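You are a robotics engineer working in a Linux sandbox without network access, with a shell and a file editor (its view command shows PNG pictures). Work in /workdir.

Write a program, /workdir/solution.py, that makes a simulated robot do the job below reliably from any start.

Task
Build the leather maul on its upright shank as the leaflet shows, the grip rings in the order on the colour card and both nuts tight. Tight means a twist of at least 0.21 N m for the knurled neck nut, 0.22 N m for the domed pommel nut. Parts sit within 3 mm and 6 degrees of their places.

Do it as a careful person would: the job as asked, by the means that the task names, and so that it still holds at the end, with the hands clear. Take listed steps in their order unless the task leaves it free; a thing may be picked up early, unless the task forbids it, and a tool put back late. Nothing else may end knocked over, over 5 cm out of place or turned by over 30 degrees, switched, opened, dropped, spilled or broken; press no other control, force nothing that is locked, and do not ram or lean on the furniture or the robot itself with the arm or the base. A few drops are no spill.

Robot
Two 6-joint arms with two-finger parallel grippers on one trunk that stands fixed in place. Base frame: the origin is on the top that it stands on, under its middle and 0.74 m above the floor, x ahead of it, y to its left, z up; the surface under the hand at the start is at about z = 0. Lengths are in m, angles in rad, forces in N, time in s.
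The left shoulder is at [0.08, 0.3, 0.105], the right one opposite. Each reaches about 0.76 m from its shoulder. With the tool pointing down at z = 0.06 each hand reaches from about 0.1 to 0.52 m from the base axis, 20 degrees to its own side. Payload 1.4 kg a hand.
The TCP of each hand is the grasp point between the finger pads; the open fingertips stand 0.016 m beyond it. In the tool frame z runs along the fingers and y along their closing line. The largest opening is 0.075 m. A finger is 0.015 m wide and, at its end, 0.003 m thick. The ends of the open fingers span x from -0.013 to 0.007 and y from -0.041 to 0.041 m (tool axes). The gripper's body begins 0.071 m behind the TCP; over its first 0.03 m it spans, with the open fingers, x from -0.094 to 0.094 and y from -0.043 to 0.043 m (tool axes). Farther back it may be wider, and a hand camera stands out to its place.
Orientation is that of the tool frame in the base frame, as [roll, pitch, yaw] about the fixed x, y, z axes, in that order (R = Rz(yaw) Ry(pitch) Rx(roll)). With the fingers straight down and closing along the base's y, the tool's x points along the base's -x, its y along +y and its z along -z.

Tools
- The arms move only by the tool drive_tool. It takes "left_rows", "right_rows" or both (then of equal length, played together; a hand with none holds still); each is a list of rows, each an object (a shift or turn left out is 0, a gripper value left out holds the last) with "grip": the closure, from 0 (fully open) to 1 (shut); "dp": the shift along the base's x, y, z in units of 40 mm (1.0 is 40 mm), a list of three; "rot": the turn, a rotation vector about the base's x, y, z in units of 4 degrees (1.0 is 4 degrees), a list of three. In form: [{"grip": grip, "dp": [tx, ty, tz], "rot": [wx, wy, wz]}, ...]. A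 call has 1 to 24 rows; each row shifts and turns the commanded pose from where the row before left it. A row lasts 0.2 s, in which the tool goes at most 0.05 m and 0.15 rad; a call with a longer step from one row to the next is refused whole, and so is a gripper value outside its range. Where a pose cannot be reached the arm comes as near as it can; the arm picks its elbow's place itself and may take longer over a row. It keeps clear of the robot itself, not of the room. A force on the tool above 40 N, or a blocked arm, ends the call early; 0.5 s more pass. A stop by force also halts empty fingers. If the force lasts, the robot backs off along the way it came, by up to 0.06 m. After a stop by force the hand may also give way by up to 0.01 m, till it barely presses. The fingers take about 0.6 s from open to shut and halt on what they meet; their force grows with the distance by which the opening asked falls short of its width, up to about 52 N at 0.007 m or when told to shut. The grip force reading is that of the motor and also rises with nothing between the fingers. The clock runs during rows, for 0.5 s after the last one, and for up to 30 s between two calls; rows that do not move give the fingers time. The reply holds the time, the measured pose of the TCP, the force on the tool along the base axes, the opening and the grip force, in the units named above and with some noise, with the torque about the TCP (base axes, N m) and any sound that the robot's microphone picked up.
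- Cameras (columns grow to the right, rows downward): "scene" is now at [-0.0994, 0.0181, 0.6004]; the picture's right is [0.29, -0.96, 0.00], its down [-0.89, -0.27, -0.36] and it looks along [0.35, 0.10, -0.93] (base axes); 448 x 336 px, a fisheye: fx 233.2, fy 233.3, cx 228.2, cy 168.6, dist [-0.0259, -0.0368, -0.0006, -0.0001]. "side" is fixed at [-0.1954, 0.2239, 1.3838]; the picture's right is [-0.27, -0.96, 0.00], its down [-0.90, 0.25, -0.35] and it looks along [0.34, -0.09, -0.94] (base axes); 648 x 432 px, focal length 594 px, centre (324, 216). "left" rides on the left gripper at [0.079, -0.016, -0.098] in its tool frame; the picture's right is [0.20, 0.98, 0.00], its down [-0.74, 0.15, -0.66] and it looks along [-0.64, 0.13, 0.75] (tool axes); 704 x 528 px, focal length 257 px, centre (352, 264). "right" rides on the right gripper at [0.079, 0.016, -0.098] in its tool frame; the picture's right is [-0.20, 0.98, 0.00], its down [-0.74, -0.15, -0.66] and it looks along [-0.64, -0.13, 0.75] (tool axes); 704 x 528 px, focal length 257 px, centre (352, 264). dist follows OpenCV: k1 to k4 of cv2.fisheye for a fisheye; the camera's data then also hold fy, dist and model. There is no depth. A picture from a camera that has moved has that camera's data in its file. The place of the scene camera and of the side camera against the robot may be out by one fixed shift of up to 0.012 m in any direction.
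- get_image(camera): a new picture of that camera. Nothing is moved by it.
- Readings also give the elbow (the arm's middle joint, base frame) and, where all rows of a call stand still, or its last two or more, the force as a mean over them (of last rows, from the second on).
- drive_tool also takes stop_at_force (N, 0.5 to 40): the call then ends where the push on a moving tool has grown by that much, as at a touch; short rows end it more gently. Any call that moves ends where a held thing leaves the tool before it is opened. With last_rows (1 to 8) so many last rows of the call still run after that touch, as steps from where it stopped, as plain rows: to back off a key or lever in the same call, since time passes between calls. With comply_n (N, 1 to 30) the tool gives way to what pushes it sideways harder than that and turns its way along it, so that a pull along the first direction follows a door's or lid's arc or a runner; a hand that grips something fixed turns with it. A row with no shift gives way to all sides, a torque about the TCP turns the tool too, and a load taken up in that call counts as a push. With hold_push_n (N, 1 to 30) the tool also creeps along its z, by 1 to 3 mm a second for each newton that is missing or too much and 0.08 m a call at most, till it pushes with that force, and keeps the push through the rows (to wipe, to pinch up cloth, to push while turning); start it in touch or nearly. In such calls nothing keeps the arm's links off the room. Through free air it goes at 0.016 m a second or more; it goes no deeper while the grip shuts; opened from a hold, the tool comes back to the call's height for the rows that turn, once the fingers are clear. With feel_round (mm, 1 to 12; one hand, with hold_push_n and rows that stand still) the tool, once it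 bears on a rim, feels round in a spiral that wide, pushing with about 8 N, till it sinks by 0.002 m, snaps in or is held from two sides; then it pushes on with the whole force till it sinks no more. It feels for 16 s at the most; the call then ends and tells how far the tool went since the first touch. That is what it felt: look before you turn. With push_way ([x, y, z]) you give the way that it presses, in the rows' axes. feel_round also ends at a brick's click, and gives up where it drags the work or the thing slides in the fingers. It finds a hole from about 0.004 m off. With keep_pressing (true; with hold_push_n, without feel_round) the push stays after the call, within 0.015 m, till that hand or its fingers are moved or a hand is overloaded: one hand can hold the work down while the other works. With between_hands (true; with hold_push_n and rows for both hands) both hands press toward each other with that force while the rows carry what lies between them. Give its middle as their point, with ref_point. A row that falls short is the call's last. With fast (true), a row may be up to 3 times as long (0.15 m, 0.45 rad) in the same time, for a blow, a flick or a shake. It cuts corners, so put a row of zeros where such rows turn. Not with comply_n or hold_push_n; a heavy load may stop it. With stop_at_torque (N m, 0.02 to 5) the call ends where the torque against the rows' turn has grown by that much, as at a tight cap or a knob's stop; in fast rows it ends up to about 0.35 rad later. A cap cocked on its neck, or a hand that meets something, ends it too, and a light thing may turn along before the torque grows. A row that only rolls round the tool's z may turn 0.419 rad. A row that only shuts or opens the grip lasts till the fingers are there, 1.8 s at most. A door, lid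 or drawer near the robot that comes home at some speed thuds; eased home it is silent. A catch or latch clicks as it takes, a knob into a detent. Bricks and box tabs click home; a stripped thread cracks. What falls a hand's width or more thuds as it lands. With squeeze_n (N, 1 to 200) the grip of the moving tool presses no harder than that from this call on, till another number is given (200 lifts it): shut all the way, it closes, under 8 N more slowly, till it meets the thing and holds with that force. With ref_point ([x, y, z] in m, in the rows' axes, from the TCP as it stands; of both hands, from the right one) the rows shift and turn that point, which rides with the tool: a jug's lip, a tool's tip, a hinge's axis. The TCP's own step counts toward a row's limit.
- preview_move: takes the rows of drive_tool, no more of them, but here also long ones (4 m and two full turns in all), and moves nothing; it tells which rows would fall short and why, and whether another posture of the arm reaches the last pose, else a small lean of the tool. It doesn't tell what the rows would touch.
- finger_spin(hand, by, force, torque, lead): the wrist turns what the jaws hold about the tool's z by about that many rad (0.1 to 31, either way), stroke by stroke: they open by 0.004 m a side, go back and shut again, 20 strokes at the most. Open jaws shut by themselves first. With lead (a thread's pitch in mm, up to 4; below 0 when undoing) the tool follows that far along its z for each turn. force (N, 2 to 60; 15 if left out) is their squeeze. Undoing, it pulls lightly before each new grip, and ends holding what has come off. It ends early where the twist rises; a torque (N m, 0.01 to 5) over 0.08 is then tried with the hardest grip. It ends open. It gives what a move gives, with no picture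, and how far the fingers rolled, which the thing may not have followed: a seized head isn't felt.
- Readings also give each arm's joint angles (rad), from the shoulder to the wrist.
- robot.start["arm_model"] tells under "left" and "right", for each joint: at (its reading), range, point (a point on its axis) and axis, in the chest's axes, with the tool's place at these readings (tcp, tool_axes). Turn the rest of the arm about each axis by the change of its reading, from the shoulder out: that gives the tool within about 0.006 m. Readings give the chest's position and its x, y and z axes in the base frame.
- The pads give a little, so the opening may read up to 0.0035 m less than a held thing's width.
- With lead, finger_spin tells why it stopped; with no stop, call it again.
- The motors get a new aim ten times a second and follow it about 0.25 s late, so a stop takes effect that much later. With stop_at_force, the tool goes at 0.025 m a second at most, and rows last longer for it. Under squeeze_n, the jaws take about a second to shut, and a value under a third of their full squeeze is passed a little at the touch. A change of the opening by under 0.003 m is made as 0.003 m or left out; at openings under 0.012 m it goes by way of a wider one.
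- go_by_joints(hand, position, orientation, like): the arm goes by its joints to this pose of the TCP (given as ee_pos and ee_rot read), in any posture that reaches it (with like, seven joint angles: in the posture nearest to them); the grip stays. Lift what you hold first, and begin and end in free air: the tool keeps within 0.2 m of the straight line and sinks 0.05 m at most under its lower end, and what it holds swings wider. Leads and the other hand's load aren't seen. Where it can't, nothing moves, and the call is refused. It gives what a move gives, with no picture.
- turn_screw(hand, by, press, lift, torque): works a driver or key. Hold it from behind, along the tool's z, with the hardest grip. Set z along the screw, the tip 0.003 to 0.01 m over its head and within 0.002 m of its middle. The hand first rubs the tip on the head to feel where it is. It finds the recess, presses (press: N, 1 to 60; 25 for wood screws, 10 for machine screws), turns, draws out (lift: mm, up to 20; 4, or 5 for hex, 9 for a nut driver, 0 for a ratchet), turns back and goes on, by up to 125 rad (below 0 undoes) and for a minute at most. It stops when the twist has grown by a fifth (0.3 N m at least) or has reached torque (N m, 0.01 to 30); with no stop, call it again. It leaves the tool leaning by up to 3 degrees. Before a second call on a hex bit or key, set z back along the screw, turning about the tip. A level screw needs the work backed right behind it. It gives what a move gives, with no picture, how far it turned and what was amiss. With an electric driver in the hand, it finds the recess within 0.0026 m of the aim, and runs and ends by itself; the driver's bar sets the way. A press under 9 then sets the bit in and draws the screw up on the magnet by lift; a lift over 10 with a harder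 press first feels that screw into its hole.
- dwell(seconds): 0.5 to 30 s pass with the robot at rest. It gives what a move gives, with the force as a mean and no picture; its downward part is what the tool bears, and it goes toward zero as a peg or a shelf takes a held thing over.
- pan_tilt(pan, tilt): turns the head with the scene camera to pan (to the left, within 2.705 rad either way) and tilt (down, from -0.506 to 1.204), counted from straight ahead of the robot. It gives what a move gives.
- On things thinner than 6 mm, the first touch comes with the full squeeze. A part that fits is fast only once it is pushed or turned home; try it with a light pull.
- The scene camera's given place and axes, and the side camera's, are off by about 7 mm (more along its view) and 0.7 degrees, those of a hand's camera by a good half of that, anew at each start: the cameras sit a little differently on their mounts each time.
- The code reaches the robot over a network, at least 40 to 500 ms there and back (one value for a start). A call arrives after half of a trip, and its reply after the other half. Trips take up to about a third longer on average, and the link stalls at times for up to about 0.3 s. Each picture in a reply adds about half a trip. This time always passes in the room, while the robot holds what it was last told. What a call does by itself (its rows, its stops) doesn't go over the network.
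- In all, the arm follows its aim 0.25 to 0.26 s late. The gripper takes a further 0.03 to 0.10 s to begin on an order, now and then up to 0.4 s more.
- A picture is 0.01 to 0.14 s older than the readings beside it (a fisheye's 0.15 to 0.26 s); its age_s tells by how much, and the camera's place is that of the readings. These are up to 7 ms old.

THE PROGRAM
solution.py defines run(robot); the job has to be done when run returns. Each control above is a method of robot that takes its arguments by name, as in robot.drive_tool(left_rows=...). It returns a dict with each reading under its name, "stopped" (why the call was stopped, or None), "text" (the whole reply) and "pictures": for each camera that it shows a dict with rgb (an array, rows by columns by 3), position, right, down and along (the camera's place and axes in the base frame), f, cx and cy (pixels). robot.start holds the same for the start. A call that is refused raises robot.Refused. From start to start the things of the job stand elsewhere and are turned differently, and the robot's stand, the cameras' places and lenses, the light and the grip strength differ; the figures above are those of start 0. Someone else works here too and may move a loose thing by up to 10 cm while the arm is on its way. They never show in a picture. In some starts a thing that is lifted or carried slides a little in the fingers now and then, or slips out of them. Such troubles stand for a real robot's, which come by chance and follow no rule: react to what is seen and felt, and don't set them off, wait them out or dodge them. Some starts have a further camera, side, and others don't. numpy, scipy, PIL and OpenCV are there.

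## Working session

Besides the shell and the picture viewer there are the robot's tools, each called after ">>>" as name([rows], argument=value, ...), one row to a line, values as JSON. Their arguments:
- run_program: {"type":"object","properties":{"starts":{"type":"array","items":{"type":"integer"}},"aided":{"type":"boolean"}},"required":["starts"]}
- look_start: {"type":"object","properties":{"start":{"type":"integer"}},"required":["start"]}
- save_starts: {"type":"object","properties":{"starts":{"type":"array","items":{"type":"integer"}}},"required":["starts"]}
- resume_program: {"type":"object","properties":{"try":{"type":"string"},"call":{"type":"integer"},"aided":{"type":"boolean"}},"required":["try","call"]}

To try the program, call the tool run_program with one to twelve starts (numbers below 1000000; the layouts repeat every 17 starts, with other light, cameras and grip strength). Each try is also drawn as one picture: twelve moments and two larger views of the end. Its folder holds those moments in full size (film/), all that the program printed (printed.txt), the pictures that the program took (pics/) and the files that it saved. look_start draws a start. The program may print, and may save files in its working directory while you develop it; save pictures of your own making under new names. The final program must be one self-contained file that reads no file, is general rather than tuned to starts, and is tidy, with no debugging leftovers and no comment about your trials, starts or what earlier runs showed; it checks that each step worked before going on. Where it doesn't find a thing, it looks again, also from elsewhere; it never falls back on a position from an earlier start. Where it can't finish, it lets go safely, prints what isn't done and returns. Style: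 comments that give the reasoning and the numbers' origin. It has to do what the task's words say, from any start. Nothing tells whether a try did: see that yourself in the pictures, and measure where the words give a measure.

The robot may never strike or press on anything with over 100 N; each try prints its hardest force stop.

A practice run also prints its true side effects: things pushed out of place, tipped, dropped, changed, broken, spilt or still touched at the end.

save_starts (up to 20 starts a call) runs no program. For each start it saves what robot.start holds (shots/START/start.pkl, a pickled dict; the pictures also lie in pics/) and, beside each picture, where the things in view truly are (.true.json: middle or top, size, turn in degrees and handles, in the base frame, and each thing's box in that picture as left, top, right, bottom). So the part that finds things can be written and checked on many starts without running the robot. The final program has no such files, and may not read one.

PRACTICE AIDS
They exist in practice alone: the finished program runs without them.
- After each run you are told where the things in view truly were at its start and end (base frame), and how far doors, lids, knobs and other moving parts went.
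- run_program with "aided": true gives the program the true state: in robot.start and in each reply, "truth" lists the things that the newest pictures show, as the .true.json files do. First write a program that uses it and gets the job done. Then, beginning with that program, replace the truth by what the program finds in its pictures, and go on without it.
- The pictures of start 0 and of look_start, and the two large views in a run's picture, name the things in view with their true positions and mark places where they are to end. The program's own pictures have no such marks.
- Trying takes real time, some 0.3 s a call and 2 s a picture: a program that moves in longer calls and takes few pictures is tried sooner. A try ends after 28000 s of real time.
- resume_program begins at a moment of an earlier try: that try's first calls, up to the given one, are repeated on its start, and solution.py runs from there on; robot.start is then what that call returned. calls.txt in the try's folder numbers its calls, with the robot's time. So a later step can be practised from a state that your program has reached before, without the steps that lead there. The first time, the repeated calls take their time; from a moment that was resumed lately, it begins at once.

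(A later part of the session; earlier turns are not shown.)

```bash
cd /workdir/src; cat p7_job.py
```

```text
from p6_look import *  # build


# ---------------------------------------------------------------------------- the job

FINGERTIPS = np.array([0, 0, 0.015])      # the point between the fingertips, in tool axes
HOVER = 0.010                             # a part is lined up this far over the shank's tip
# The tool cannot stand upright as high as the tip, and from 35 degrees on its camera comes too
# near the table at a flat part. So parts are taken at a slant, and threaded at the same one.
SLANTS = np.array([30, 35, 25]) * DEG
HEAD_SLANTS = np.array([55, 50, 45, 40, 35, 30]) * DEG
ANY_SLANTS = np.array([30, 20, 10, 0, -10, -20, -30]) * DEG


class Load:
    """A part in a hand; `centre` and `axes` are its pose in tool axes."""

    def __init__(self, shape, centre, axes):
        self.shape, self.centre, self.axes = shape, centre, axes


def heading(R):
    """The level direction in which a tool with a level closing line leans."""
    return np.cross(R[..., 1], UP)


def opening(shape):
    return min(2 * shape.radius + 0.02, FULL_GAP)


class Builder(Finder):
    """Takes the parts, threads them on the shank and tightens the nuts."""

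    def __init__(self, robot):
        super().__init__(robot, Map(robot.start))
        self.done = 0                     # parts that are on the shank, nuts only once tight
        self.lost_at = None

    # ---- planning

    def rate(self, arm, xy, path, yaw, pitch, shape, touching):
        """Merit of taking the fingertips through `path`, pairs of (back from xy, height), for
        each yaw and pitch. It is above 0 if the joints have room and nothing is touched."""
        R = aim(yaw, pitch)
        points = np.array([at_height(xy, z) - back * heading(R) for back, z in path])
        q, room = arm.solve(points - R @ FINGERTIPS, R)
        free = self.room.clearance(arm, q, opening(shape), touching, alone=True)
        return np.minimum((room - 0.05) / 0.25, (free - 0.001) / 0.015).min(0).clip(None, 1)

    def best_yaws(self, arm, xy, path, pitches, shape, touching):
        """For each pitch the best yaw, as square to the arm as may be, and its merit."""
        aside = np.arange(-84, 85, 7) * DEG
        yaws = np.arctan2(*(xy - arm.foot[:2])[::-1]) + aside
        merit = self.rate(arm, xy, path, *grid(yaws, pitches).T, shape, touching).reshape(len(yaws), -1)
        merit *= 1 - 0.15 * abs(aside[:, None])
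        return yaws[merit.argmax(0)], merit.max(0)

    def at_table(self, arm, xy, shape, pitches, touching):
        return self.best_yaws(arm, xy, [(0, shape.hold + rise) for rise in (0, 0.03, 0.06)], pitches, shape, touching)

    def at_shank(self, arm, shape, pitches):
        over = TIP + HOVER + shape.hold
        path = [(0.07, over + 0.01), (0, over + 0.005), (0.07, max(TIP - 0.06, self.room.built + shape.hold))]
        # Whether the fingers clear the rod is seen to when the part is let down.
        return self.best_yaws(arm, self.room.plate.xy, path, pitches, shape, self.room.plate)

    def direct_plan(self, xy, shape, touching):
        """Merit, arm, pitch and the yaws at table and shank for taking a part straight to its place."""
        pitches, plans = HEAD_SLANTS if shape is HEAD else SLANTS, []
        for arm in self.room.arms:
            there, take = self.at_table(arm, xy, shape, pitches, touching)
            here, thread = self.at_shank(arm, shape, pitches)
            merit = np.minimum(take, thread) * (1 - 0.08 * np.arange(len(pitches)))
            k = merit.argmax()
            plans.append((merit[k], arm, pitches[k], there[k], here[k]))
        return max(plans, key=lambda plan: plan[0])

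    def free_spot(self, arm, shape, pitch, skip=None):
        """Where this arm can set a part down so that it can then be taken to the shank, and the yaw."""
        # Between the arms' feet and the shank there is sure to be table.
        spots = grid(np.arange(0.14, 0.43, 0.02), np.arange(-0.34, 0.35, 0.02))
        space = self.room.distance(at_height(spots, 0), skip) - shape.radius
        order = np.argsort(norm(spots - self.room.plate.xy) + 0.5 * abs(norm(spots - arm.foot[:2]) - 0.3) - 2 * space.clip(0, 0.05))
        for xy in spots[order][space[order] > 0.025][:90:3]:
            yaw, merit = self.at_table(arm, xy, shape, [pitch], skip or True)
            if merit[0] > 0.2 and self.direct_plan(xy, shape, skip or True)[0] > 0.3:
                return xy, yaw[0]
        return None

    # ---- taking and setting down

    def holds(self, arm):
        """The pads give up to 3.5 mm; a part taken off its middle leaves a narrower gap."""
        return bool(arm.load) and -0.004 < arm.gap - 2 * arm.load.shape.radius < 0.002

    def take(self, arm, index, thing, yaw, pitch):
        """Grip the part and lift it a little, after a last look at it from above."""
        room, shape, R = self.room, thing.shape, aim(yaw, pitch)
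        down = at_height(thing.xy, shape.hold) - R @ FINGERTIPS
        postures = arm.solve(down + np.array([[0.0], [0.06]]) * UP, np.array([R, R]))[0]
        self.make_way(room.other(arm), postures)
        self.grip(arm, opening(shape))
        # The tall head fits into the picture only from farther off.
        if shape is not HEAD:
            self.go(arm, postures[1])
        if not (shape is not HEAD and thing in room.add_look(self.view(arm)) or self.inspect(arm, thing)):
            room.things, self.lost_at = [t for t in room.things if t is not thing], thing.xy
            raise Trouble(f"the {shape.name} is no longer where it was")
        if room.assign(index)[0] is not thing and thing.shape is not RING:
            raise Trouble(f"from close by that is not the {shape.name}")
        # This last sighting shares most of its errors with the posture that follows.
        centre = at_height(thing.sightings[-1].xy, shape.middle)
        down = at_height(centre, shape.hold) - R @ FINGERTIPS
        self.go(arm, arm.solve(down + 0.06 * UP, R)[0], within=0.1)
        self.slide(arm, down + 0.025 * UP, R)
        self.settle(arm, down + 0.025 * UP, R, 0.002, 2)
        self.slide(arm, down, R, step=0.008)
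        self.settle(arm, down, R, 0.001, 3)
        note('take', shape.name, arm.hand, round(yaw / DEG), round(pitch / DEG), 'off', (arm.tool()[0] - down) * 1e3, 'map', (thing.xy - centre[:2]) * 1e3)  # dev
        if arm.tool()[0][2] > down[2] + 0.004:
            raise Trouble(f"the fingers do not get down beside the {shape.name}")
        room.things, self.lost_at = [t for t in room.things if t is not thing], thing.xy
        self.grip(arm, 0, squeeze=45 if shape is HEAD else 30)
        p, R = arm.tool()
        arm.load = Load(shape, (centre - p) @ R * [1, 0, 1], R.T)
        if self.holds(arm):
            self.slide(arm, p + 0.04 * UP, R)
        note('gap', arm.gap * 1e3)  # dev
        if not self.holds(arm):
            raise Trouble(f"the {shape.name} is not in the fingers")

    def set_down(self, arm, xy, yaw, pitch):
        """Stand the part on the table, and look at it there."""
        shape, R = arm.load.shape, aim(yaw, pitch)
        down = at_height(xy, shape.middle) - R @ arm.load.centre
        postures = arm.solve(down + np.array([[0.0], [0.05]]) * UP, np.array([R, R]))[0]
        self.make_way(self.room.other(arm), postures)
        self.go(arm, postures[1])
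        self.slide(arm, down + 0.012 * UP, R)
        self.settle(arm, down + 0.012 * UP, R, 0.002, 2)
        self.slide(arm, down - 0.002 * UP, R, step=0.004)
        self.grip(arm, opening(shape))
        arm.load, self.lost_at = None, xy
        self.slide(arm, down + 0.06 * UP, R)
        self.room.add_look(self.view(arm))

    def relay(self, index, thing):
        """Move a part that cannot go straight to the shank to where it can."""
        plans = []
        for arm in self.room.arms:
            yaws, merits = self.at_table(arm, thing.xy, thing.shape, ANY_SLANTS, thing)
            plans += [(merit, arm, yaw, pitch) for merit, yaw, pitch in zip(merits, yaws, ANY_SLANTS) if merit > 0]
        for _, arm, yaw, pitch in sorted(plans, key=lambda plan: -plan[0])[:6]:
            spot = self.free_spot(arm, thing.shape, pitch, thing)
            if spot:
                note('relay', thing.xy, spot[0])  # dev
                self.take(arm, index, thing, yaw, pitch)
                self.set_down(arm, *spot, pitch)
                return True
        return False

    # ---- threading

    def post_watcher(self, arm, hover, R):
        """Bring the other hand's camera to where it will see part and rod from the side."""
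        watcher, now = self.room.other(arm), arm.q
        tip, side = at_height(self.room.plate.xy, TIP), R[:, 1]
        points = tip + np.array([[0, 0, -0.03], [0, 0, 0.025]])

        def merit(ray):
            square = abs(unit(ray[:, :2]) @ side[:2])
            slope = np.arcsin(-unit(ray)[:, 2])
            return (square > 0.6) * square * np.exp(-((norm(ray) - 0.17) / 0.15) ** 2 - ((slope - 0.25) / 0.5) ** 2)

        def share(q):
            # The place is judged as if the working arm were at the shank already.
            arm.q = arm.solve(hover, R)[0]
            lower = arm.solve(hover - 0.08 * UP, R)[0]
            good = self.room.clearance(watcher, q) > 0.05 and self.room.in_sight(watcher, q, points, 0.09).all()
            arm.q = lower
            good = good and self.room.clearance(watcher, q) > 0.05
            arm.q = now
            return float(good)

        framed, rays = watcher.frames(watcher.poses, points)
        merits = framed.all(1) * merit(rays.mean(1)) * (1 - 0.03 * norm(watcher.poses - watcher.q))
        return watcher if self.go_to_best(watcher, watcher.poses, merits, share) else None

    def misalignment(self, arm, watcher):
        """The level shift that brings the part over the rod. Each camera measures the rod
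        against the part across its own line of sight, so its calibration drops out."""
        room, load = self.room, arm.load
        rows, wanted, places = [], [], []
        for viewer in filter(None, (watcher, arm)):
            view = self.view(viewer)
            p, R = arm.tool(view.q if viewer is arm else None)
            centre = p + R @ load.centre
            across = view.across(centre)
            rod, clarity = view.rod(room.plate.xy, max(room.built + 0.003, TIP - 0.035), 0.007)
            part = 0.0                     # the fingers centre the part in their own camera's view
            if viewer is watcher:
                fingers = [p + arm.finger(side) @ R.T for side in (1, -1)]
                near_finger = min(fingers, key=lambda corners: norm(corners.mean(0) - view.p))
                shifts = grid(np.arange(-0.008, 0.0081, 0.00025), np.arange(-0.008, 0.0081, 0.0005))
                tilts = np.arange(-12, 13, 4) * DEG
                scores = np.array([view.seek(centre + load.shape.points @ (R @ turn(1, tilt) @ load.axes).T,
                                             shifts @ [across, UP], [near_finger]) for tilt in tilts])
                scores -= (norm(shifts) / 0.008) ** 2 * 0.05 + (tilts[:, None] / (12 * DEG)) ** 2 * 0.04
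                tilt, k = np.unravel_index(scores.argmax(), scores.shape)
                part, self.rise = shifts[k]
                note('   part', shifts[k] * 1e3, tilts[tilt] / DEG, scores.max())  # dev
            note('   rod', viewer.hand, rod * 1e3, clarity, 'range', norm(centre - view.p))  # dev
            rows.append(across[:2])
            places.append(rod)
            wanted.append(rod - part + across[:2] @ (room.plate.xy - centre[:2]))
            dump(view, arm, room, rod, part, self.rise)  # dev
        if not watcher:
            rows.append(heading(R)[:2])
            places.append(0)
            wanted.append(rows[-1] @ (room.plate.xy - centre[:2]))
        room.plate.xy = room.plate.xy + 0.5 * np.linalg.solve(rows, places)
        return at_height(np.linalg.solve(rows, wanted), 0)

    def thread(self, arm, yaw, pitch):
        """Bring the part over the shank, line it up and start it down the rod."""
        room, shape, R = self.room, arm.load.shape, aim(yaw, pitch)
        hover = at_height(room.plate.xy, TIP + HOVER + shape.middle) - R @ arm.load.centre
        behind = hover - 0.07 * heading(R) + 0.008 * UP
        watcher = self.post_watcher(arm, hover, R)
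        self.go(arm, arm.solve(behind, R)[0])
        self.settle(arm, behind, R, 0.003, 2)
        self.slide(arm, hover, R)
        # The pommel's blind hole takes only the first 4 mm of the rod.
        depth = 0.008 if shape is POMMEL else 0.012
        self.rise = 0
        for bias in 0.0015 * np.array([[0, 0], [0, 0], [1, 0], [-1, 0], [0, 1], [0, -1]]):
            for _ in range(3):
                self.settle(arm, hover, R, 0.0015, 3)
                shift = self.misalignment(arm, watcher)
                hover = at_height(arm.tool()[0] + shift, hover[2])
                note('align', shift * 1e3)  # dev
                if norm(shift) < 0.004:
                    break
            touch = hover - HOVER * UP + bias @ [heading(R), R[:, 1]]
            self.settle(arm, touch + 0.006 * UP, R, 0.0006, 5)
            note('aimed', (arm.tool()[0] - touch) * 1e3)  # dev
            true_state(self, arm)  # dev
            self.slide(arm, touch - depth * UP, R, step=0.0016)
            sunk = touch[2] - arm.tool()[0][2]
            note('sunk', sunk * 1e3, (arm.tool()[0] - touch) * 1e3, arm.force)  # dev
            if not self.holds(arm):
                raise Trouble(f"the {shape.name} left the fingers")
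            if sunk > (0.0015 if shape is POMMEL else 0.006):
                return touch, R
            self.slide(arm, hover + (depth - sunk) * UP, R, step=0.005)
        raise Trouble(f"the {shape.name} does not go on the shank")

    def let_down(self, arm, touch, R):
        """Take the part as far down as the gripper's body allows, and let it slide the rest."""
        shape, pitch = arm.load.shape, np.arccos(-R[2, 2])
        # The body begins 0.086 behind the fingertips; from 53 degrees on it passes behind the rod.
        depth = min(TIP - self.room.built - 0.002, 1 if pitch > 53 * DEG else 0.07 / np.cos(pitch) - 0.005 + shape.hold)
        while touch[2] - arm.tool()[0][2] < depth - 0.004:
            before = arm.tool()[0][2]
            self.slide(arm, at_height(touch, max(before - 0.03, touch[2] - depth)), R, step=0.006)
            if before - arm.tool()[0][2] < 0.002 or norm(arm.force) > 15:
                break
        note('let down', (touch[2] - arm.tool()[0][2]) * 1e3, depth * 1e3, arm.force)  # dev

    def orbit(self, arm, centre, point, yaws, pitch, **options):
        """Swing the hand round the upright through `centre`, where it keeps its own `point`."""
        yaws = np.linspace(*yaws, int(abs(yaws[1] - yaws[0]) / 0.13) + 2)[1:]
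        R = aim(yaws, np.full(len(yaws), pitch))
        return self.follow(arm, arm.solve(centre - R @ point, R)[0], **options)

    def let_go(self, arm):
        """Open and draw back level, which takes the fingers off the rod."""
        self.grip(arm, FULL_GAP)
        arm.load = None
        p, R = arm.tool()
        self.slide(arm, p - 0.07 * heading(R) + 0.005 * UP, R)

    def height_seen(self, view, index):
        """How far over its seat the part shows on the shank, and how clearly."""
        shape = ORDER[index]
        centre = at_height(self.room.plate.xy, SEATS[index] + shape.middle)
        shifts = grid(np.arange(-0.004, 0.0041, 0.0005), np.arange(-0.012, TIP - SEATS[index], 0.0005))
        scores = view.seek(centre + shape.points, shifts @ [view.across(centre), UP], keep=lambda rim: rim[:, 2] > centre[2] - 0.002)
        dump_seat(view, self.room, index, shifts[scores.argmax()])  # dev
        return shifts[scores.argmax(), 1], scores.max()

    def mount(self, index):
        """Get one part from the table onto the shank."""
        shape = ORDER[index]
        thing = self.find(index, self.lost_at)
        merit, arm, pitch, there, here = self.direct_plan(thing.xy, shape, thing)
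        note('plan', index, shape.name, thing.xy, merit, arm.hand)  # dev
        if merit < 0.15 and self.relay(index, thing):
            return False
        if merit <= 0:
            raise Trouble(f"the {shape.name} is out of reach")
        self.take(arm, index, thing, there, pitch)
        if shape is POMMEL:
            here = self.swing(arm, TIP + shape.hold, pitch, shape)[0]
        self.lost_at = self.room.plate.xy
        touch, R = self.thread(arm, here, pitch)
        if shape is POMMEL:
            # A first turn while it is pressed on lets the thread catch.
            self.park(self.room.other(arm))
            p, R = arm.tool()
            self.orbit(arm, p + R @ arm.load.centre, arm.load.centre, self.swing(arm, TIP + shape.hold, pitch, shape), pitch)
        else:
            self.let_down(arm, touch, R)
        self.let_go(arm)
        rise, clarity = self.height_seen(self.view(arm), index)
        note('seated', rise * 1e3, clarity)  # dev
        self.room.built, self.lost_at = SEATS[index + 1], None
        return True

    # ---- tightening

    def swing(self, arm, height, pitch, shape):
        """First and last yaw of the longest free clockwise swing round the shank, 110 degrees at most."""
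        xy = self.room.plate.xy
        yaws = np.arctan2(*(xy - arm.foot[:2])[::-1]) + np.arange(90, -91, -5) * DEG
        merit = self.rate(arm, xy, [(0, height), (0, height + 0.012), (0.02, height)], yaws, np.full(len(yaws), pitch), shape, self.room.plate)
        for count in range(23, 1, -1):
            worst = np.array([merit[k:k + count].min() - 0.001 * abs(k + count / 2 - 18.5) for k in range(len(yaws) - count + 1)])
            if worst.max() > 0.3:
                return yaws[[worst.argmax(), worst.argmax() + count - 1]]
        return yaws[[18, 18]]

    def tighten(self, index):
        """Run a nut down and tighten it, by swinging a hand round it stroke after stroke."""
        room, shape = self.room, ORDER[index]
        point = np.array([0, 0, 0.007])
        centre = at_height(room.plate.xy, SEATS[index] + shape.middle + 0.004)
        plans = [(arm, pitch, self.swing(arm, centre[2] - 0.005, pitch, shape))
                 for pitch in np.array([55, 50, 45, 40]) * DEG for arm in room.arms]
        arm, pitch, yaws = max(plans, key=lambda plan: round((plan[2][0] - plan[2][1]) / DEG) - 20 * abs(norm(centre - plan[0].foot) - 0.33))
        note('tighten', arm.hand, pitch / DEG, yaws / DEG)  # dev
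        R = aim(np.linspace(*yaws, 7), np.full(7, pitch))
        self.make_way(room.other(arm), arm.solve(centre - R @ point, R)[0])
        start, R = centre - R[0] @ point, R[0]
        middle = aim(yaws.mean(), pitch)
        self.grip(arm, opening(shape))
        self.go(arm, arm.solve(centre - middle @ point - 0.06 * heading(middle) + 0.01 * UP, middle)[0])
        self.slide(arm, centre - middle @ point, middle)
        torques, tight = [], 0
        while tight < 3:
            if len(torques) * (yaws[0] - yaws[1]) > 11 * 2 * np.pi:
                raise Trouble(f"the {shape.name} does not get tight")
            ahead = heading(arm.tool()[1])
            self.orbit(arm, centre, point, (yaws[0] - (yaws[0] - np.arctan2(ahead[1], ahead[0]) + 1) % (2 * np.pi) + 1, yaws[0]), pitch)
            self.settle(arm, start, R, 0.0015, 3)
            self.grip(arm, 0, squeeze=200)
            gap = arm.gap
            checkpoint(self, 'stroke') if len(torques) == 17 else 0  # dev
            stopped = self.orbit(arm, centre, point, yaws, pitch, stop_at_torque=0.3)
            torques.append(arm.torque[2])
            note('stroke', gap * 1e3, arm.torque, arm.force, (arm.tool()[0] + arm.tool()[1] @ point - centre) * 1e3, stopped)  # dev
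            true_nut(self, arm, shape)  # dev
            tight = tight + 1 if stopped else 0
            self.grip(arm, opening(shape))
        self.let_go(arm)
        rise, clarity = self.height_seen(self.view(arm), index)
        note('seated', rise * 1e3, clarity)  # dev

    # ---- the whole

    def recover(self):
        """After a fault: get the hands empty and into free space."""
        for arm in self.room.arms:
            if self.holds(arm):
                pitch = np.arccos(-arm.tool()[1][2, 2])
                spot = self.free_spot(arm, arm.load.shape, pitch)
                self.set_down(arm, *spot, pitch)
            else:
                arm.load = None
                self.grip(arm, FULL_GAP)
                p, R = arm.tool()
                if p[2] < 0.06:
                    self.slide(arm, at_height(p, 0.08), R)
                elif norm(p[:2] - self.room.plate.xy) < 0.04:
                    self.let_go(arm)

    def prepare(self):
        self.raise_hands()
        self.find_fixtures()
        self.survey()
        self.read_card()
        if all(self.room.assign(0)):
            self.room.things = [thing for thing in self.room.things if thing.sightings]
        self.room.adjust()

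    def build(self):
        for index, shape in list(enumerate(ORDER))[self.done:]:
            for attempt in range(10):
                checkpoint(self, index)  # dev
                try:
                    if self.room.built > SEATS[index] or self.mount(index):
                        break
                except Trouble as trouble:
                    print(f"Trying again: {trouble}.")
                    self.recover()
            else:
                raise Trouble(f"the {shape.name} could not be put on")
            if shape in (NECK_NUT, POMMEL):
                checkpoint(self, 'tighten')  # dev
                self.tighten(index)
            self.done += 1


def run(robot):
    builder = Builder(robot)
    try:
        builder.prepare()
        builder.build()
    except (Trouble, robot.Refused) as trouble:
        print(f"Stopped: {trouble}. Not done: {', '.join(shape.name for shape in ORDER[builder.done:])}.")
    for arm in builder.room.arms:
        builder.park(arm)
```

```bash
cd /workdir/src; sed -n 262,292p p3_see.py; echo ------; cat dev_note.py; echo -----; cat t18.py; echo -----; cat t20.py; echo ----; cat dumps.py; echo ---; cat ck.py; cat t21.py
```

```text
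    half, length = size[1] / 2, (size[2] - 0.002) / np.cos(LEAN)
    across, up = np.linspace(-0.85, 0.85, 6) * half, np.linspace(0.015, 0.12, 6)
    groups = [(paper_on_table, sign.face(across, 0.003 + slack), sign.face(across, 0) - [slack, 0, 0]),
              (paper_edge, sign.face(across, length - slack), sign.face(across, length + slack))]
    groups += [(paper_edge, sign.face(side * (half - slack), up), sign.face(side * (half + slack), up))
               for side in (-1, 1)]
    if size[1] == CARD_SIZE[1]:
        groups.append((print_on_paper, sign.face(STRIPE_MIDDLE, STRIPES), sign.face(0.07, STRIPES)))
    return groups


def stripes_template(slack):
    """The four borders of the card's block of stripes."""
    card, across = Sign((0, 0), 0, CARD_SIZE), STRIPE_MIDDLE + np.linspace(-0.025, 0.025, 6)
    groups = []
    for side, end in ((-1, STRIPES[0]), (1, STRIPES[-1])):
        groups.append((print_on_paper, *(card.face(across, end + side * (0.005 + k * slack)) for k in (-1, 1))))
        groups.append((print_on_paper, *(card.face(STRIPE_MIDDLE + side * (0.032 + k * slack), STRIPES) for k in (-1, 1))))
    return groups


def plate_template(size, slack):
    groups = []
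    for quarter in range(4):
        out, along = size[quarter % 2] / 2, np.linspace(-0.4, 0.4, 5) * size[1 - quarter % 2]
        inner, outer = (at_height(grid([out + side * slack], along), size[2] / 2) for side in (-1, 1))
        groups.append((board_on_table, inner @ turn(2, quarter * np.pi / 2).T, outer @ turn(2, quarter * np.pi / 2).T))
    return groups


def best_pose(views, template, poses):
------
import numpy as np
np.set_printoptions(precision=2,suppress=True,linewidth=190)
CLOCK=[0,0]; NOTES=[]; QUIET=[False]
def note(*a):
    a=[(round(float(x),3) if isinstance(x,(float,np.floating)) else x) for x in a]
    s=f'[{CLOCK[0]:.0f}s #{CLOCK[1]}] '+' '.join(str(x).replace('\n','') for x in a); NOTES.append(s)
    if not QUIET[0]: print(s)
import pickle,cv2
TRUTH=[None]; DUMPS=[]; LAST={}
def _pack(view):
    return dict(p=view.p,R=view.R,f=view.f,centre=view.centre,hand=view.arm.hand,q=view.q,pic=LAST.get('n'),truth=TRUTH[0],clock=tuple(CLOCK))
def dump(view,arm,room,rod,part,rise):
    p,R=arm.tool(view.q if view.arm is arm else None)
    DUMPS.append(dict(_pack(view),kind='align',worker=arm.hand,tool=(p,R),gap=arm.gap,shape=arm.load.shape.name,load=(arm.load.centre.copy(),arm.load.axes.copy()),xy=room.plate.xy.copy(),built=room.built,rod=rod,part=part,rise=rise))
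def dump_seat(view,room,index,shift):
    DUMPS.append(dict(_pack(view),kind='seat',xy=room.plate.xy.copy(),index=index,shift=shift))
def true_state(b,arm):
    if not LAST.get('aided'): return
    T=b.robot.get_image(camera=arm.hand).get('truth') or []
    sh=[t for t in T if 'shank' in t['name']]; hi=[t for t in T if t['centre'][2]>.21]
    if sh and hi:
        p,R=arm.tool(); h=np.cross(R[:,1],[0,0,1]); d=np.array(hi[0]['centre'])-[*sh[0]['centre'][:2],.211+arm.load.shape.middle]
        note('   TRUE along,side,up',np.array([d@h,d@R[:,1],d[2]])*1e3,'tilt',hi[0]['tilt'],'model up',((p+R@arm.load.centre)[2]-.211-arm.load.shape.middle)*1e3)
def true_nut(b,arm,shape):
    T=[t for t in b.robot.log[-1][2].get('truth') or [] if shape.name.split()[0] in t['name'] or 'shank' in t['name']]
    if T: note('   TRUE nut',[(t['centre'][2],t['yaw'],t['tilt']) for t in T])
class Log:
    def __init__(s,robot):
        s.r=robot; s.start=robot.start; s.Refused=robot.Refused; s.log=[('start',{},s.strip(robot.start))]; LAST['aided']='truth' in robot.start; LAST['n']=0
    def strip(s,r):
        r=dict(r); r['pictures']={c:{k:v for k,v in p.items() if k!='rgb'} for c,p in r.get('pictures',{}).items()}; return r
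    def __getattr__(s,n):
        f=getattr(s.r,n)
        def g(**kw):
            r=f(**kw); s.log.append((n,kw,s.strip(r))); CLOCK[0]=r.get('clock',CLOCK[0]); CLOCK[1]+=1
            if r.get('pictures'): LAST['n']+=1; TRUTH[0]=r.get('truth')
            ex=[l for l in r.get('text','').split('\n') if l and not l.startswith(('clock','left_','right_','chest','head pan')) and 'joints allow' not in l]
            if ex and n!='get_image': note('   !',n,' '.join(ex)[:300])
            return r
        return g
import copyreg,os
G={}
class P(pickle.Pickler):
    def persistent_id(s,o):
        if isinstance(o,Log): return 'robot'
        if type(o).__name__=='Shape':
            return [k for k,v in G.items() if v is o][0]
        if isinstance(o,type) and G.get(o.__name__) is o and o.__name__!='Rotation': return o.__name__
    def reducer_override(s,o):
        if not isinstance(o,type) and G.get(type(o).__name__) is type(o): return (blank,(type(o),),o.__dict__)
        return NotImplemented
def blank(c): return object.__new__(c)
class U(pickle.Unpickler):
    def persistent_load(s,k): return G[k]
def checkpoint(b,tag=''):
    poses=[a.poses for a in b.room.arms]
    for a in b.room.arms: a.poses=None
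    with open(f'ck_{CLOCK[1]}.pkl','wb') as f: P(f).dump(b)
    for a,p in zip(b.room.arms,poses): a.poses=p
    note('checkpoint',tag)
def restore(path,g,robot=None):
    G.update(g); G['robot']=robot
    b=U(open(path,'rb')).load()
    for a in b.room.arms: a.poses=a._free_poses()
    CLOCK[1]=int(path.split('_')[-1][:-4])
    return b
def logged(fn,g):
    def run(robot):
        import traceback,time
        L=Log(robot); QUIET[0]=True; G.update(g); t0=time.time()
        try:
            if 'arm_model' in robot.start and not robot.start.get('clock'): fn(L)
            else:
                g['note']=note; exec(open('/workdir/src/resume.py').read(),dict(g,robot=L,restore=lambda p:restore('/workdir/runs/'+p,g,L),LAST=LAST))
        except Exception: note(traceback.format_exc().replace('\n',' | ')); print(traceback.format_exc()[-900:])
        finally:
            pickle.dump(L.log,open('log.pkl','wb')); pickle.dump(DUMPS,open('dumps.pkl','wb')); open('notes.txt','w').write('\n'.join(NOTES)+'\n'); print('end',CLOCK,LAST['n'],round(time.time()-t0))
    return run
-----
from dumps import *
def rod2(self, xy, lowest, reach, dbg=None):
    pixel = 0.0002
    heights, offsets = np.arange(TIP - 0.002, lowest, -2 * pixel), np.arange(-0.025, 0.025, pixel)
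    points = at_height(xy, 0) + heights[:, None, None] * UP + offsets[:, None] * self.across(at_height(xy, TIP))
    half = norm(points[0, 0] - self.p) / self.f[0]
    def slope(way):
        return contrast(*(cv2.blur(sample(self.tone, self.project(points + k * half * way)), (1, 11)) for k in (-1, 1)))
    upright = np.maximum(slope(self.across(at_height(xy, TIP))) - slope(UP), 0)
    edge = np.exp(np.log(upright + 0.01).mean(0))
    w = round(0.0037 / pixel)
    sides = np.sqrt(np.roll(edge, w) * np.roll(edge, -w))
    within = np.convolve(edge, np.ones(2 * w + 9), "same") / (2 * w + 9)
    ok=abs(offsets)<reach
    score=(sides*within**2)[ok]; o=offsets[ok]; k=score.argmax()
    if dbg is not None: dbg.update(edge=edge,offsets=offsets,sides=sides)
    return o[k],sides[ok][k],score[abs(o-o[k])>.0015].max()/score[k]
if __name__=='__main__':
  ims=[]; n=0; S=[]
  for run in sys.argv[1:]:
    for x in load(run):
        if x['kind']!='align': continue
        v=view(x); d={}; r,s,s2=rod2(v,x['xy'],max(x['built']+.002,TIP-.055),.014,dbg=d); n+=1; S.append((s,s2))
        if s>.014 and (abs(r-x['rod'])>.0007 or s2>.6):
            old=x['rod']; x['rod']=r; im=show_align(x)[100:,40:240].copy(); cv2.putText(im,f"{run[-2:]}#{x['clock'][1]} {s:.2f} {s2:.2f} {(old-r)*1e3:.1f}",(3,14),0,.45,(0,0,255),1); ims.append(im)
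            cv2.polylines(im,[np.c_[d['offsets']/.00025+100,218-300*d['edge']].astype(np.int32)],False,(255,255,0))
  print(len(ims),n,np.percentile(S,[0,5,10,25,50,75,90,100],axis=0).T); ims=ims[::len(ims)//24+1]; save('a.png',mont(ims,8))
-----
from dumps import *
def stack_top(v,xy,i,shape):
    c=at_height(xy,SEATS[i]+shape.middle); a=v.across(c)
    rim,uv,n=v.outline(c+shape.points,128)
    up=n@unit(v.project(c+.001*UP)-v.project(c)); side=(rim-c)@a
    rises=np.arange(-.016,.0301,.0005); offs=np.arange(-.006,.0061,.0005)
    shifts=grid(offs,rises)
    uv=v.project(rim+(shifts@[a,UP])[:,None])
    i1,o1,i2,o2=(sample(v.tone,uv+k*n) for k in(-1.2,1.2,-3,3))
    e=(np.tanh(np.minimum(contrast(i1,o1),contrast(i2,o2))/.2)*v.shows(uv)).reshape(len(offs),len(rises),-1)
    top=e[...,(up>.5)&(abs(side)>.006)].mean(-1); L=e[...,(abs(up)<.5)&(side>0)].mean(-1); R=e[...,(abs(up)<.5)&(side<0)].mean(-1)
    sides=np.sqrt(L*R); k=round(min(shape.height,.012)/.0005)
    above=np.pad(sides[:,k:],((0,0),(0,k)),'edge')
    s=np.sqrt(top*sides)-.5*above
    j=np.unravel_index(s.argmax(),s.shape); return rises[j[1]]*1e3,s.max(),s[:,abs(rises-rises[j[1]])>.005].max()
for run in sys.argv[1:]:
    P=[];N=[];I=[]
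    for x in load(run):
        if x['kind']!='seat': continue
        v=view(x); i=x['index']; I.append(i); P.append(stack_top(v,x['xy'],i,ORDER[i]))
    print(run,'\n  ',' '.join(f'{i:5d}' for i in I))
    for nm,A,k in(('z',P,0),('s',P,1),('2',P,2)): print(nm,'',' '.join(f'{a[k]:5.2f}' if k else f'{a[k]:5.1f}' for a in A))
----
import sys,glob,pickle,os
from p7_job import *
sys.path[:0]=['/workdir/dev']
from mont import mont,save
np.set_printoptions(precision=2,suppress=True,linewidth=190)
SHP={s.name:s for s in ORDER}
def bright(im): return (255*(im/255.)**.7).astype(np.uint8)
def load(run):
    d='/workdir/runs/'+run; D=pickle.load(open(d+'/dumps.pkl','rb'))
    files=sorted([f for f in glob.glob(d+'/pics/*.png') if not os.path.basename(f).startswith('000')],key=lambda f:int(os.path.basename(f).split('_')[0]))
    log=pickle.load(open(d+'/log.pkl','rb'))
    files=files[len(files)-sum(len(r['pictures']) for n,kw,r in log[1:]):]
    for x in D: x['file']=files[x['pic']-1]; x['run']=run; assert x['hand'] in x['file']
    return D
def view(x):
    rgb=cv2.imread(x['file'])[...,::-1].copy(); v=View.__new__(View)
    v.tone=np.log(cv2.GaussianBlur(rgb.astype(np.float32),(0,0),.7)+8); v.size=np.array(rgb.shape[1::-1]); v.f=x['f']; v.centre=x['centre']; v.fisheye=None; v.p=x['p']; v.R=x['R']; v.q=x['q']; v.rgb=rgb
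    return v
def flat(v,c,w=.035,lo=-.045,hi=.035,px=.00025):
    """upright plane through c facing the camera"""
    a=v.across(c); xs=np.arange(-w,w,px); zs=np.arange(hi,lo,-px)
    P=c+xs[None,:,None]*a+zs[:,None,None]*UP
    im=bright(sample(v.rgb,v.project(P)))
    def to(Q):
        Q=np.atleast_2d(Q); n=np.cross(a,UP); t=((c-v.p)@n)/((Q-v.p)@n); X=v.p+(Q-v.p)*t[:,None]-c
        return np.c_[(X@a+w)/px,(hi-X[:,2])/px]
    return np.ascontiguousarray(im),to
def dots(im,uv,col):
    for u in uv: cv2.circle(im,(int(round(u[0])),int(round(u[1]))),1,col,-1)
def show_align(x):
    v=view(x); c=at_height(x['xy'],TIP); im,to=flat(v,c); a=v.across(c)
    for s in(-1,1): dots(im,to(c+(x['rod']+s*ROD)*a+np.arange(-.035,0,.005)[:,None]*UP),(255,0,0))
    p,R=x['tool']; sh=SHP[x['shape']]; cen=p+R@x['load'][0]
    if x['hand']!=x['worker']: cen=cen+x['part']*a+x['rise']*UP
    dots(im,to(v.outline(cen+sh.points@(R@x['load'][1]).T,20)[0]),(0,255,0))
    cv2.putText(im,f"{x['run'][-7:]} #{x['clock'][1]} {'own' if x['hand']==x['worker'] else 'w'}",(3,14),0,.45,(255,255,0),1); return im
if __name__=='__main__':
    ims=[]
    for a in sys.argv[1:]:
        r=a.split(':'); ims+=[show_align(x) for x in load(r[0]) if x['kind']=='align' and int(r[1])<=x['clock'][1]<=int(r[2])]
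    print(len(ims)); save('a.png',mont(ims,min(len(ims),6)))
---
import sys,glob,pickle
import p7_job,dev_note
from p7_job import *
def cks(run): return sorted(glob.glob(f'/workdir/runs/{run}/ck_*.pkl'),key=lambda p:int(p.split('_')[-1][:-4]))
def get(path,poses=False):
    dev_note.G.update(vars(p7_job)); dev_note.G['robot']=None
    b=dev_note.U(open(path,'rb')).load()
    if poses:
        for a in b.room.arms: a.poses=a._free_poses()
    return b
from ck import *
kinds=[0,1,2,3,4,5,7,11,12,13]; nm='head wide neck brown tan teal orange black small pommel'.split()
for run in sys.argv[1:]:
    b=get(cks(run)[0]); r=b.room; print(run,len(r.things))
    for t in r.things:
        if not t.sightings: print('hint',t.xy); continue
        col=t.typical(lambda s:s.colour)-r.white
        c=np.array([t.unlike(ORDER[k])+unlike_colour(col,ORDER[k],r.colours[k]) for k in kinds]); o=c.argsort()
        print(f'  {nm[o[0]]}:{c[o[0]]:.0f}/{nm[o[1]]}:{c[o[1]]:.0f}({len(t.sightings)})',end='')
    print()
```

```bash
cd /workdir; ls; ls tries 2>/dev/null | tail -30; df -h . | tail -1; cat src/guard.py
```

```text
dev
pics
runs
shots
solution.py
src
start0
view
/dev/vda        252G  2.1G   80G   3% /
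import sys,glob,pickle,re
from p7_job import *
np.set_printoptions(precision=3,suppress=True,linewidth=190)
names=['f0','f1','f2','f3','f4']*2+['b0','b1','b2','b3','b4','b5','cam']+['fore%d'%i for i in range(5)]+['up%d'%i for i in range(5)]
for d in sys.argv[1:]:
    log=pickle.load(open(f'/workdir/runs/{d}/log.pkl','rb')); room=Room(log[0][2]); last=None
    for a in room.arms: a.errors=a.errors*0
    for i,(n,kw,r) in enumerate(log):
        m=re.search(r'(left|right) hand out of reach.*?row (\d+) \(row \d+: ([^;]*); short by ([\d.]+) m and ([\d.]+)',r.get('text',''))
        if not m: continue
        for a in room.arms: a.read(r)
        arm=room.arms[m[1]=='right']; c,ra=arm.balls(); c2,r2=room.other(arm).balls()
        if last is not None and norm(arm.q-last)<.03: continue
        last=arm.q
        rows=len(kw[m[1]+'_rows'])
        if 'other' in m[3]:
            D=cdist(c,c2)-ra[:,None]-r2; k=np.unravel_index(D.argmin(),D.shape); s=f'{D.min():.3f} {names[k[0]]} {names[k[1]]}'
        else:
            s=''
            for b in room.arms:
                D=room.base_distance(c[:17],b)-ra[:17]; s+=f' {D.min():.3f} {names[D.argmin()]} {c[D.argmin()]-b.foot}' if D.min()<.1 else ''
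            D=cdist(c[:17],c[-10:])-ra[:17,None]-.045; s+=f' self {D.min():.3f}'
        print(d,i,m[1],f'row {m[2]}/{rows}',m[3][-12:],m[4],s,arm.fk(arm.q)[0])
```

```bash
cd /workdir/runs; ls; grep -h '!' 02[01]*/notes.txt | sed 's/^\[[^]]*\]//' | sed 's/[0-9.]\+/N/g' | sort | uniq -c | sort -rn | head -30
```

```text
002_start3
003_start3
004_start3
005_start3
006_start3
007_start3
008_start3
009_start3
010_start3
011_start3
012_start3
013_start3
014_start3
015_start3
016_start102
016_start103
016_start106
016_start107
016_start110
016_start112
016_start115
016_start116
016_start118
017_start0
017_start3
018_start3
019_start3
020_start3
021_start0
021_start19
021_start21
022_start3
     95     ! drive_tool right hand out of reach, approached as far as the arm can: row N (row N: the arm would meet the other arm; short by N m and N rad)
     70     ! drive_tool right hand out of reach, approached as far as the arm can: row N (row N: the arm would meet the robot's body; short by N m and N rad)
     41     ! drive_tool left hand out of reach, approached as far as the arm can: row N (row N: the arm would meet the other arm; short by N m and N rad)
     11     ! drive_tool stopped in row N (left hand): the held thing left the tool; the commanded pose is now the measured one
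     10     ! drive_tool left hand out of reach, approached as far as the arm can: row N (row N: joint N at its end (N is at the shoulder); short by N m and N rad)
      9     ! drive_tool stopped in row N (left hand): the torque grew by the amount asked; the commanded pose is now the measured one
      8     ! drive_tool left hand out of reach, approached as far as the arm can: row N (row N: the arm would meet the robot's body; short by N m and N rad)
      1     ! drive_tool right hand out of reach, approached as far as the arm can: row N (row N: the arm would meet the other arm; short by N m and N rad) the right wrist leant on something, up to N N
      1     ! drive_tool heard: thud
```

```bash
cd /workdir/src; export OMP_NUM_THREADS=1; python3 guard.py $(cd ../runs; ls -d 021* 022*) 2>&1 | cut -c1-200 | head -70
```

```text
021_start0 473 right row 2/4 robot's body 0.007  0.040 f4 [ 0.019 -0.113  0.147] self -0.030 [0.119 0.192 0.074]
021_start0 486 right row 3/4 robot's body 0.014  0.042 f4 [ 0.018 -0.115  0.145] self -0.030 [0.117 0.191 0.072]
021_start19 58 left row 7/10 he other arm 0.013 0.019 cam b2 [0.286 0.173 0.235]
021_start19 90 left row 3/9 he other arm 0.009 0.039 b5 f0 [0.185 0.021 0.093]
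021_start19 319 right row 13/19 he other arm 0.018 0.045 f1 b5 [ 0.386 -0.222  0.27 ]
021_start19 320 left row 1/11 he other arm 0.006 0.045 b5 f1 [ 0.294 -0.21   0.065]
021_start19 487 left row 1/2 robot's body 0.004  0.027 cam [ 0.06  -0.081  0.066] self -0.030 [0.241 0.223 0.028]
021_start19 715 right row 13/18 he other arm 0.008 0.033 b3 f3 [0.136 0.219 0.15 ]
021_start21 154 left row 7/8 robot's body 0.006  0.022 cam [ 0.088 -0.04   0.114] self -0.030 [0.272 0.238 0.121]
021_start21 272 right row 23/24 he other arm 0.008 0.036 f0 b5 [ 0.385 -0.01   0.25 ]
021_start21 274 left row 1/7 he other arm 0.006 0.036 b5 f0 [0.364 0.074 0.049]
021_start21 337 right row 4/8 he other arm 0.004 0.029 f0 fore4 [0.144 0.087 0.328]
021_start21 373 left row 4/8 he other arm 0.018 0.042 b5 f1 [0.243 0.044 0.077]
021_start21 513 right row 22/24 he other arm 0.012 0.042 f1 b5 [ 0.387 -0.021  0.251]
021_start21 597 left row 19/23 he shoulder) 0.013  self -0.029 [0.263 0.149 0.234]
021_start21 616 left row 5/7 he shoulder) 0.008  self -0.029 [0.269 0.191 0.251]
021_start21 635 left row 9/12 he shoulder) 0.016  self -0.029 [0.283 0.201 0.255]
021_start21 656 left row 5/8 he shoulder) 0.01  self -0.029 [0.287 0.201 0.258]
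021_start21 675 left row 7/10 he shoulder) 0.009  self -0.029 [0.281 0.193 0.266]
021_start21 695 left row 5/7 he shoulder) 0.01  self -0.029 [0.269 0.193 0.254]
021_start21 715 left row 5/7 he shoulder) 0.007  self -0.029 [0.269 0.19  0.251]
021_start21 735 left row 5/8 he shoulder) 0.01  self -0.029 [0.274 0.206 0.276]
021_start21 756 left row 9/12 he shoulder) 0.011  self -0.029 [0.281 0.2   0.255]
021_start21 782 left row 5/7 he shoulder) 0.007  self -0.029 [0.268 0.191 0.251]
Traceback (most recent call last):
  File "/workdir/src/guard.py", line 6, in <module>
    log=pickle.load(open(f'/workdir/runs/{d}/log.pkl','rb')); room=Room(log[0][2]); last=None
                    ~~~~^^^^^^^^^^^^^^^^^^^^^^^^^^^^^^^^^^^
FileNotFoundError: [Errno 2] No such file or directory: '/workdir/runs/022_start3/log.pkl'
```

```bash
cd /workdir; cat dev/probe.py | tail -50; ls runs/022_start3; head -c 1500 runs/022_start3/printed.txt; ls -t dev | head; ls -t src | head -8
```

```text
import sys; sys.path[:0]=['/workdir/src']
from p7_job import *
import pickle,time
def run(robot):
    b=Builder(robot); b.raise_hands(); room=b.room; rng=np.random.default_rng(0); out=[]
    for a in room.arms: a.errors=a.errors*0
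    arm=room.arms[0]; other=room.arms[1]
    b.slide(arm,np.array([.3,.15,.25]),aim(-.5,.6),step=.03)
    p0,R0=arm.fk(arm.q); t0=time.time(); shown=0
    while len(out)<1100 and time.time()-t0<400:
        foot=room.arms[rng.random()<.35].foot
        a=rng.uniform(-np.pi,np.pi); p=foot+[np.cos(a),np.sin(a),0]*np.array(rng.uniform(.06,.3)); p[2]=rng.choice([.015,.015,.07,rng.uniform(.05,.3)])
        if rng.random()<.2: p[:2]=rng.uniform([-.02,-.25],[.2,.25])
        if p[0]<-.02: continue
        R=aim(np.arctan2(*(p-arm.foot)[1::-1])+rng.uniform(-1.5,1.5),rng.uniform(-30,60)*DEG)
        q,r=arm.ik(p,R)
        if r<.08: continue
        c,ra=arm.balls(q,.075); d=min((room.base_distance(c[:17],x)-ra[:17]).min() for x in room.arms); dm=(cylinder_distance(c,room.posts())-ra).min()
        if not(-.01<min(d,dm)<.08): continue
        P,RR=arm.fk(np.linspace(arm.q,q,5))
        rows=[{'dp':(s/.04).tolist(),'rot':(t/(4*DEG)).tolist()} for s,t in zip(np.diff(P,axis=0),rotvec(RR[1:]@np.swapaxes(RR[:-1],1,2)))]
        r=robot.preview_move(left_rows=rows); out.append((q,r['text']))
        if shown<3 and 'short' in r['text']: print({k:v for k,v in r.items() if k!='text'}); shown+=1
    pickle.dump(out,open('probe.pkl','wb')); print(len(out),time.time()-t0)
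calls.txt
film
film.png
pics
printed.txt
probe.pkl
solution.py
{'stopped': None, 'left hand would fall short': 'row 4 (row 4: the arm would meet the other arm; short by 0.028 m and 0.105 rad; no clear posture reaches the last pose from here; it does with the tool turned by [-0.419, -0.209, 0.244] rad about the base axes)', 'pictures': {}}
{'stopped': None, 'left hand would fall short': "row 4 (row 4: the arm would meet the robot's body; short by 0.043 m and 0.07 rad; no clear posture reaches the last pose from here; it does with the tool turned by [0.122, 0.436, -0.262] rad about the base axes)", 'pictures': {}}
{'stopped': None, 'left hand would fall short': "row 4 (row 4: the arm would meet the robot's body; short by 0.012 m and 0.07 rad; no clear posture reaches the last pose from here; it does with the tool turned by [-0.035, 0.244, 0.087] rad about the base axes)", 'pictures': {}}
1100 174.193505525589
probe.py
final_v0.py
__pycache__
geo2.py
geo1.py
exp11.py
exp10.py
exp9.py
exp8.py
exp7.py
moved.py
t21.py
ck.py
t20.py
t19.py
t18.py
t17.py
t16.py
```

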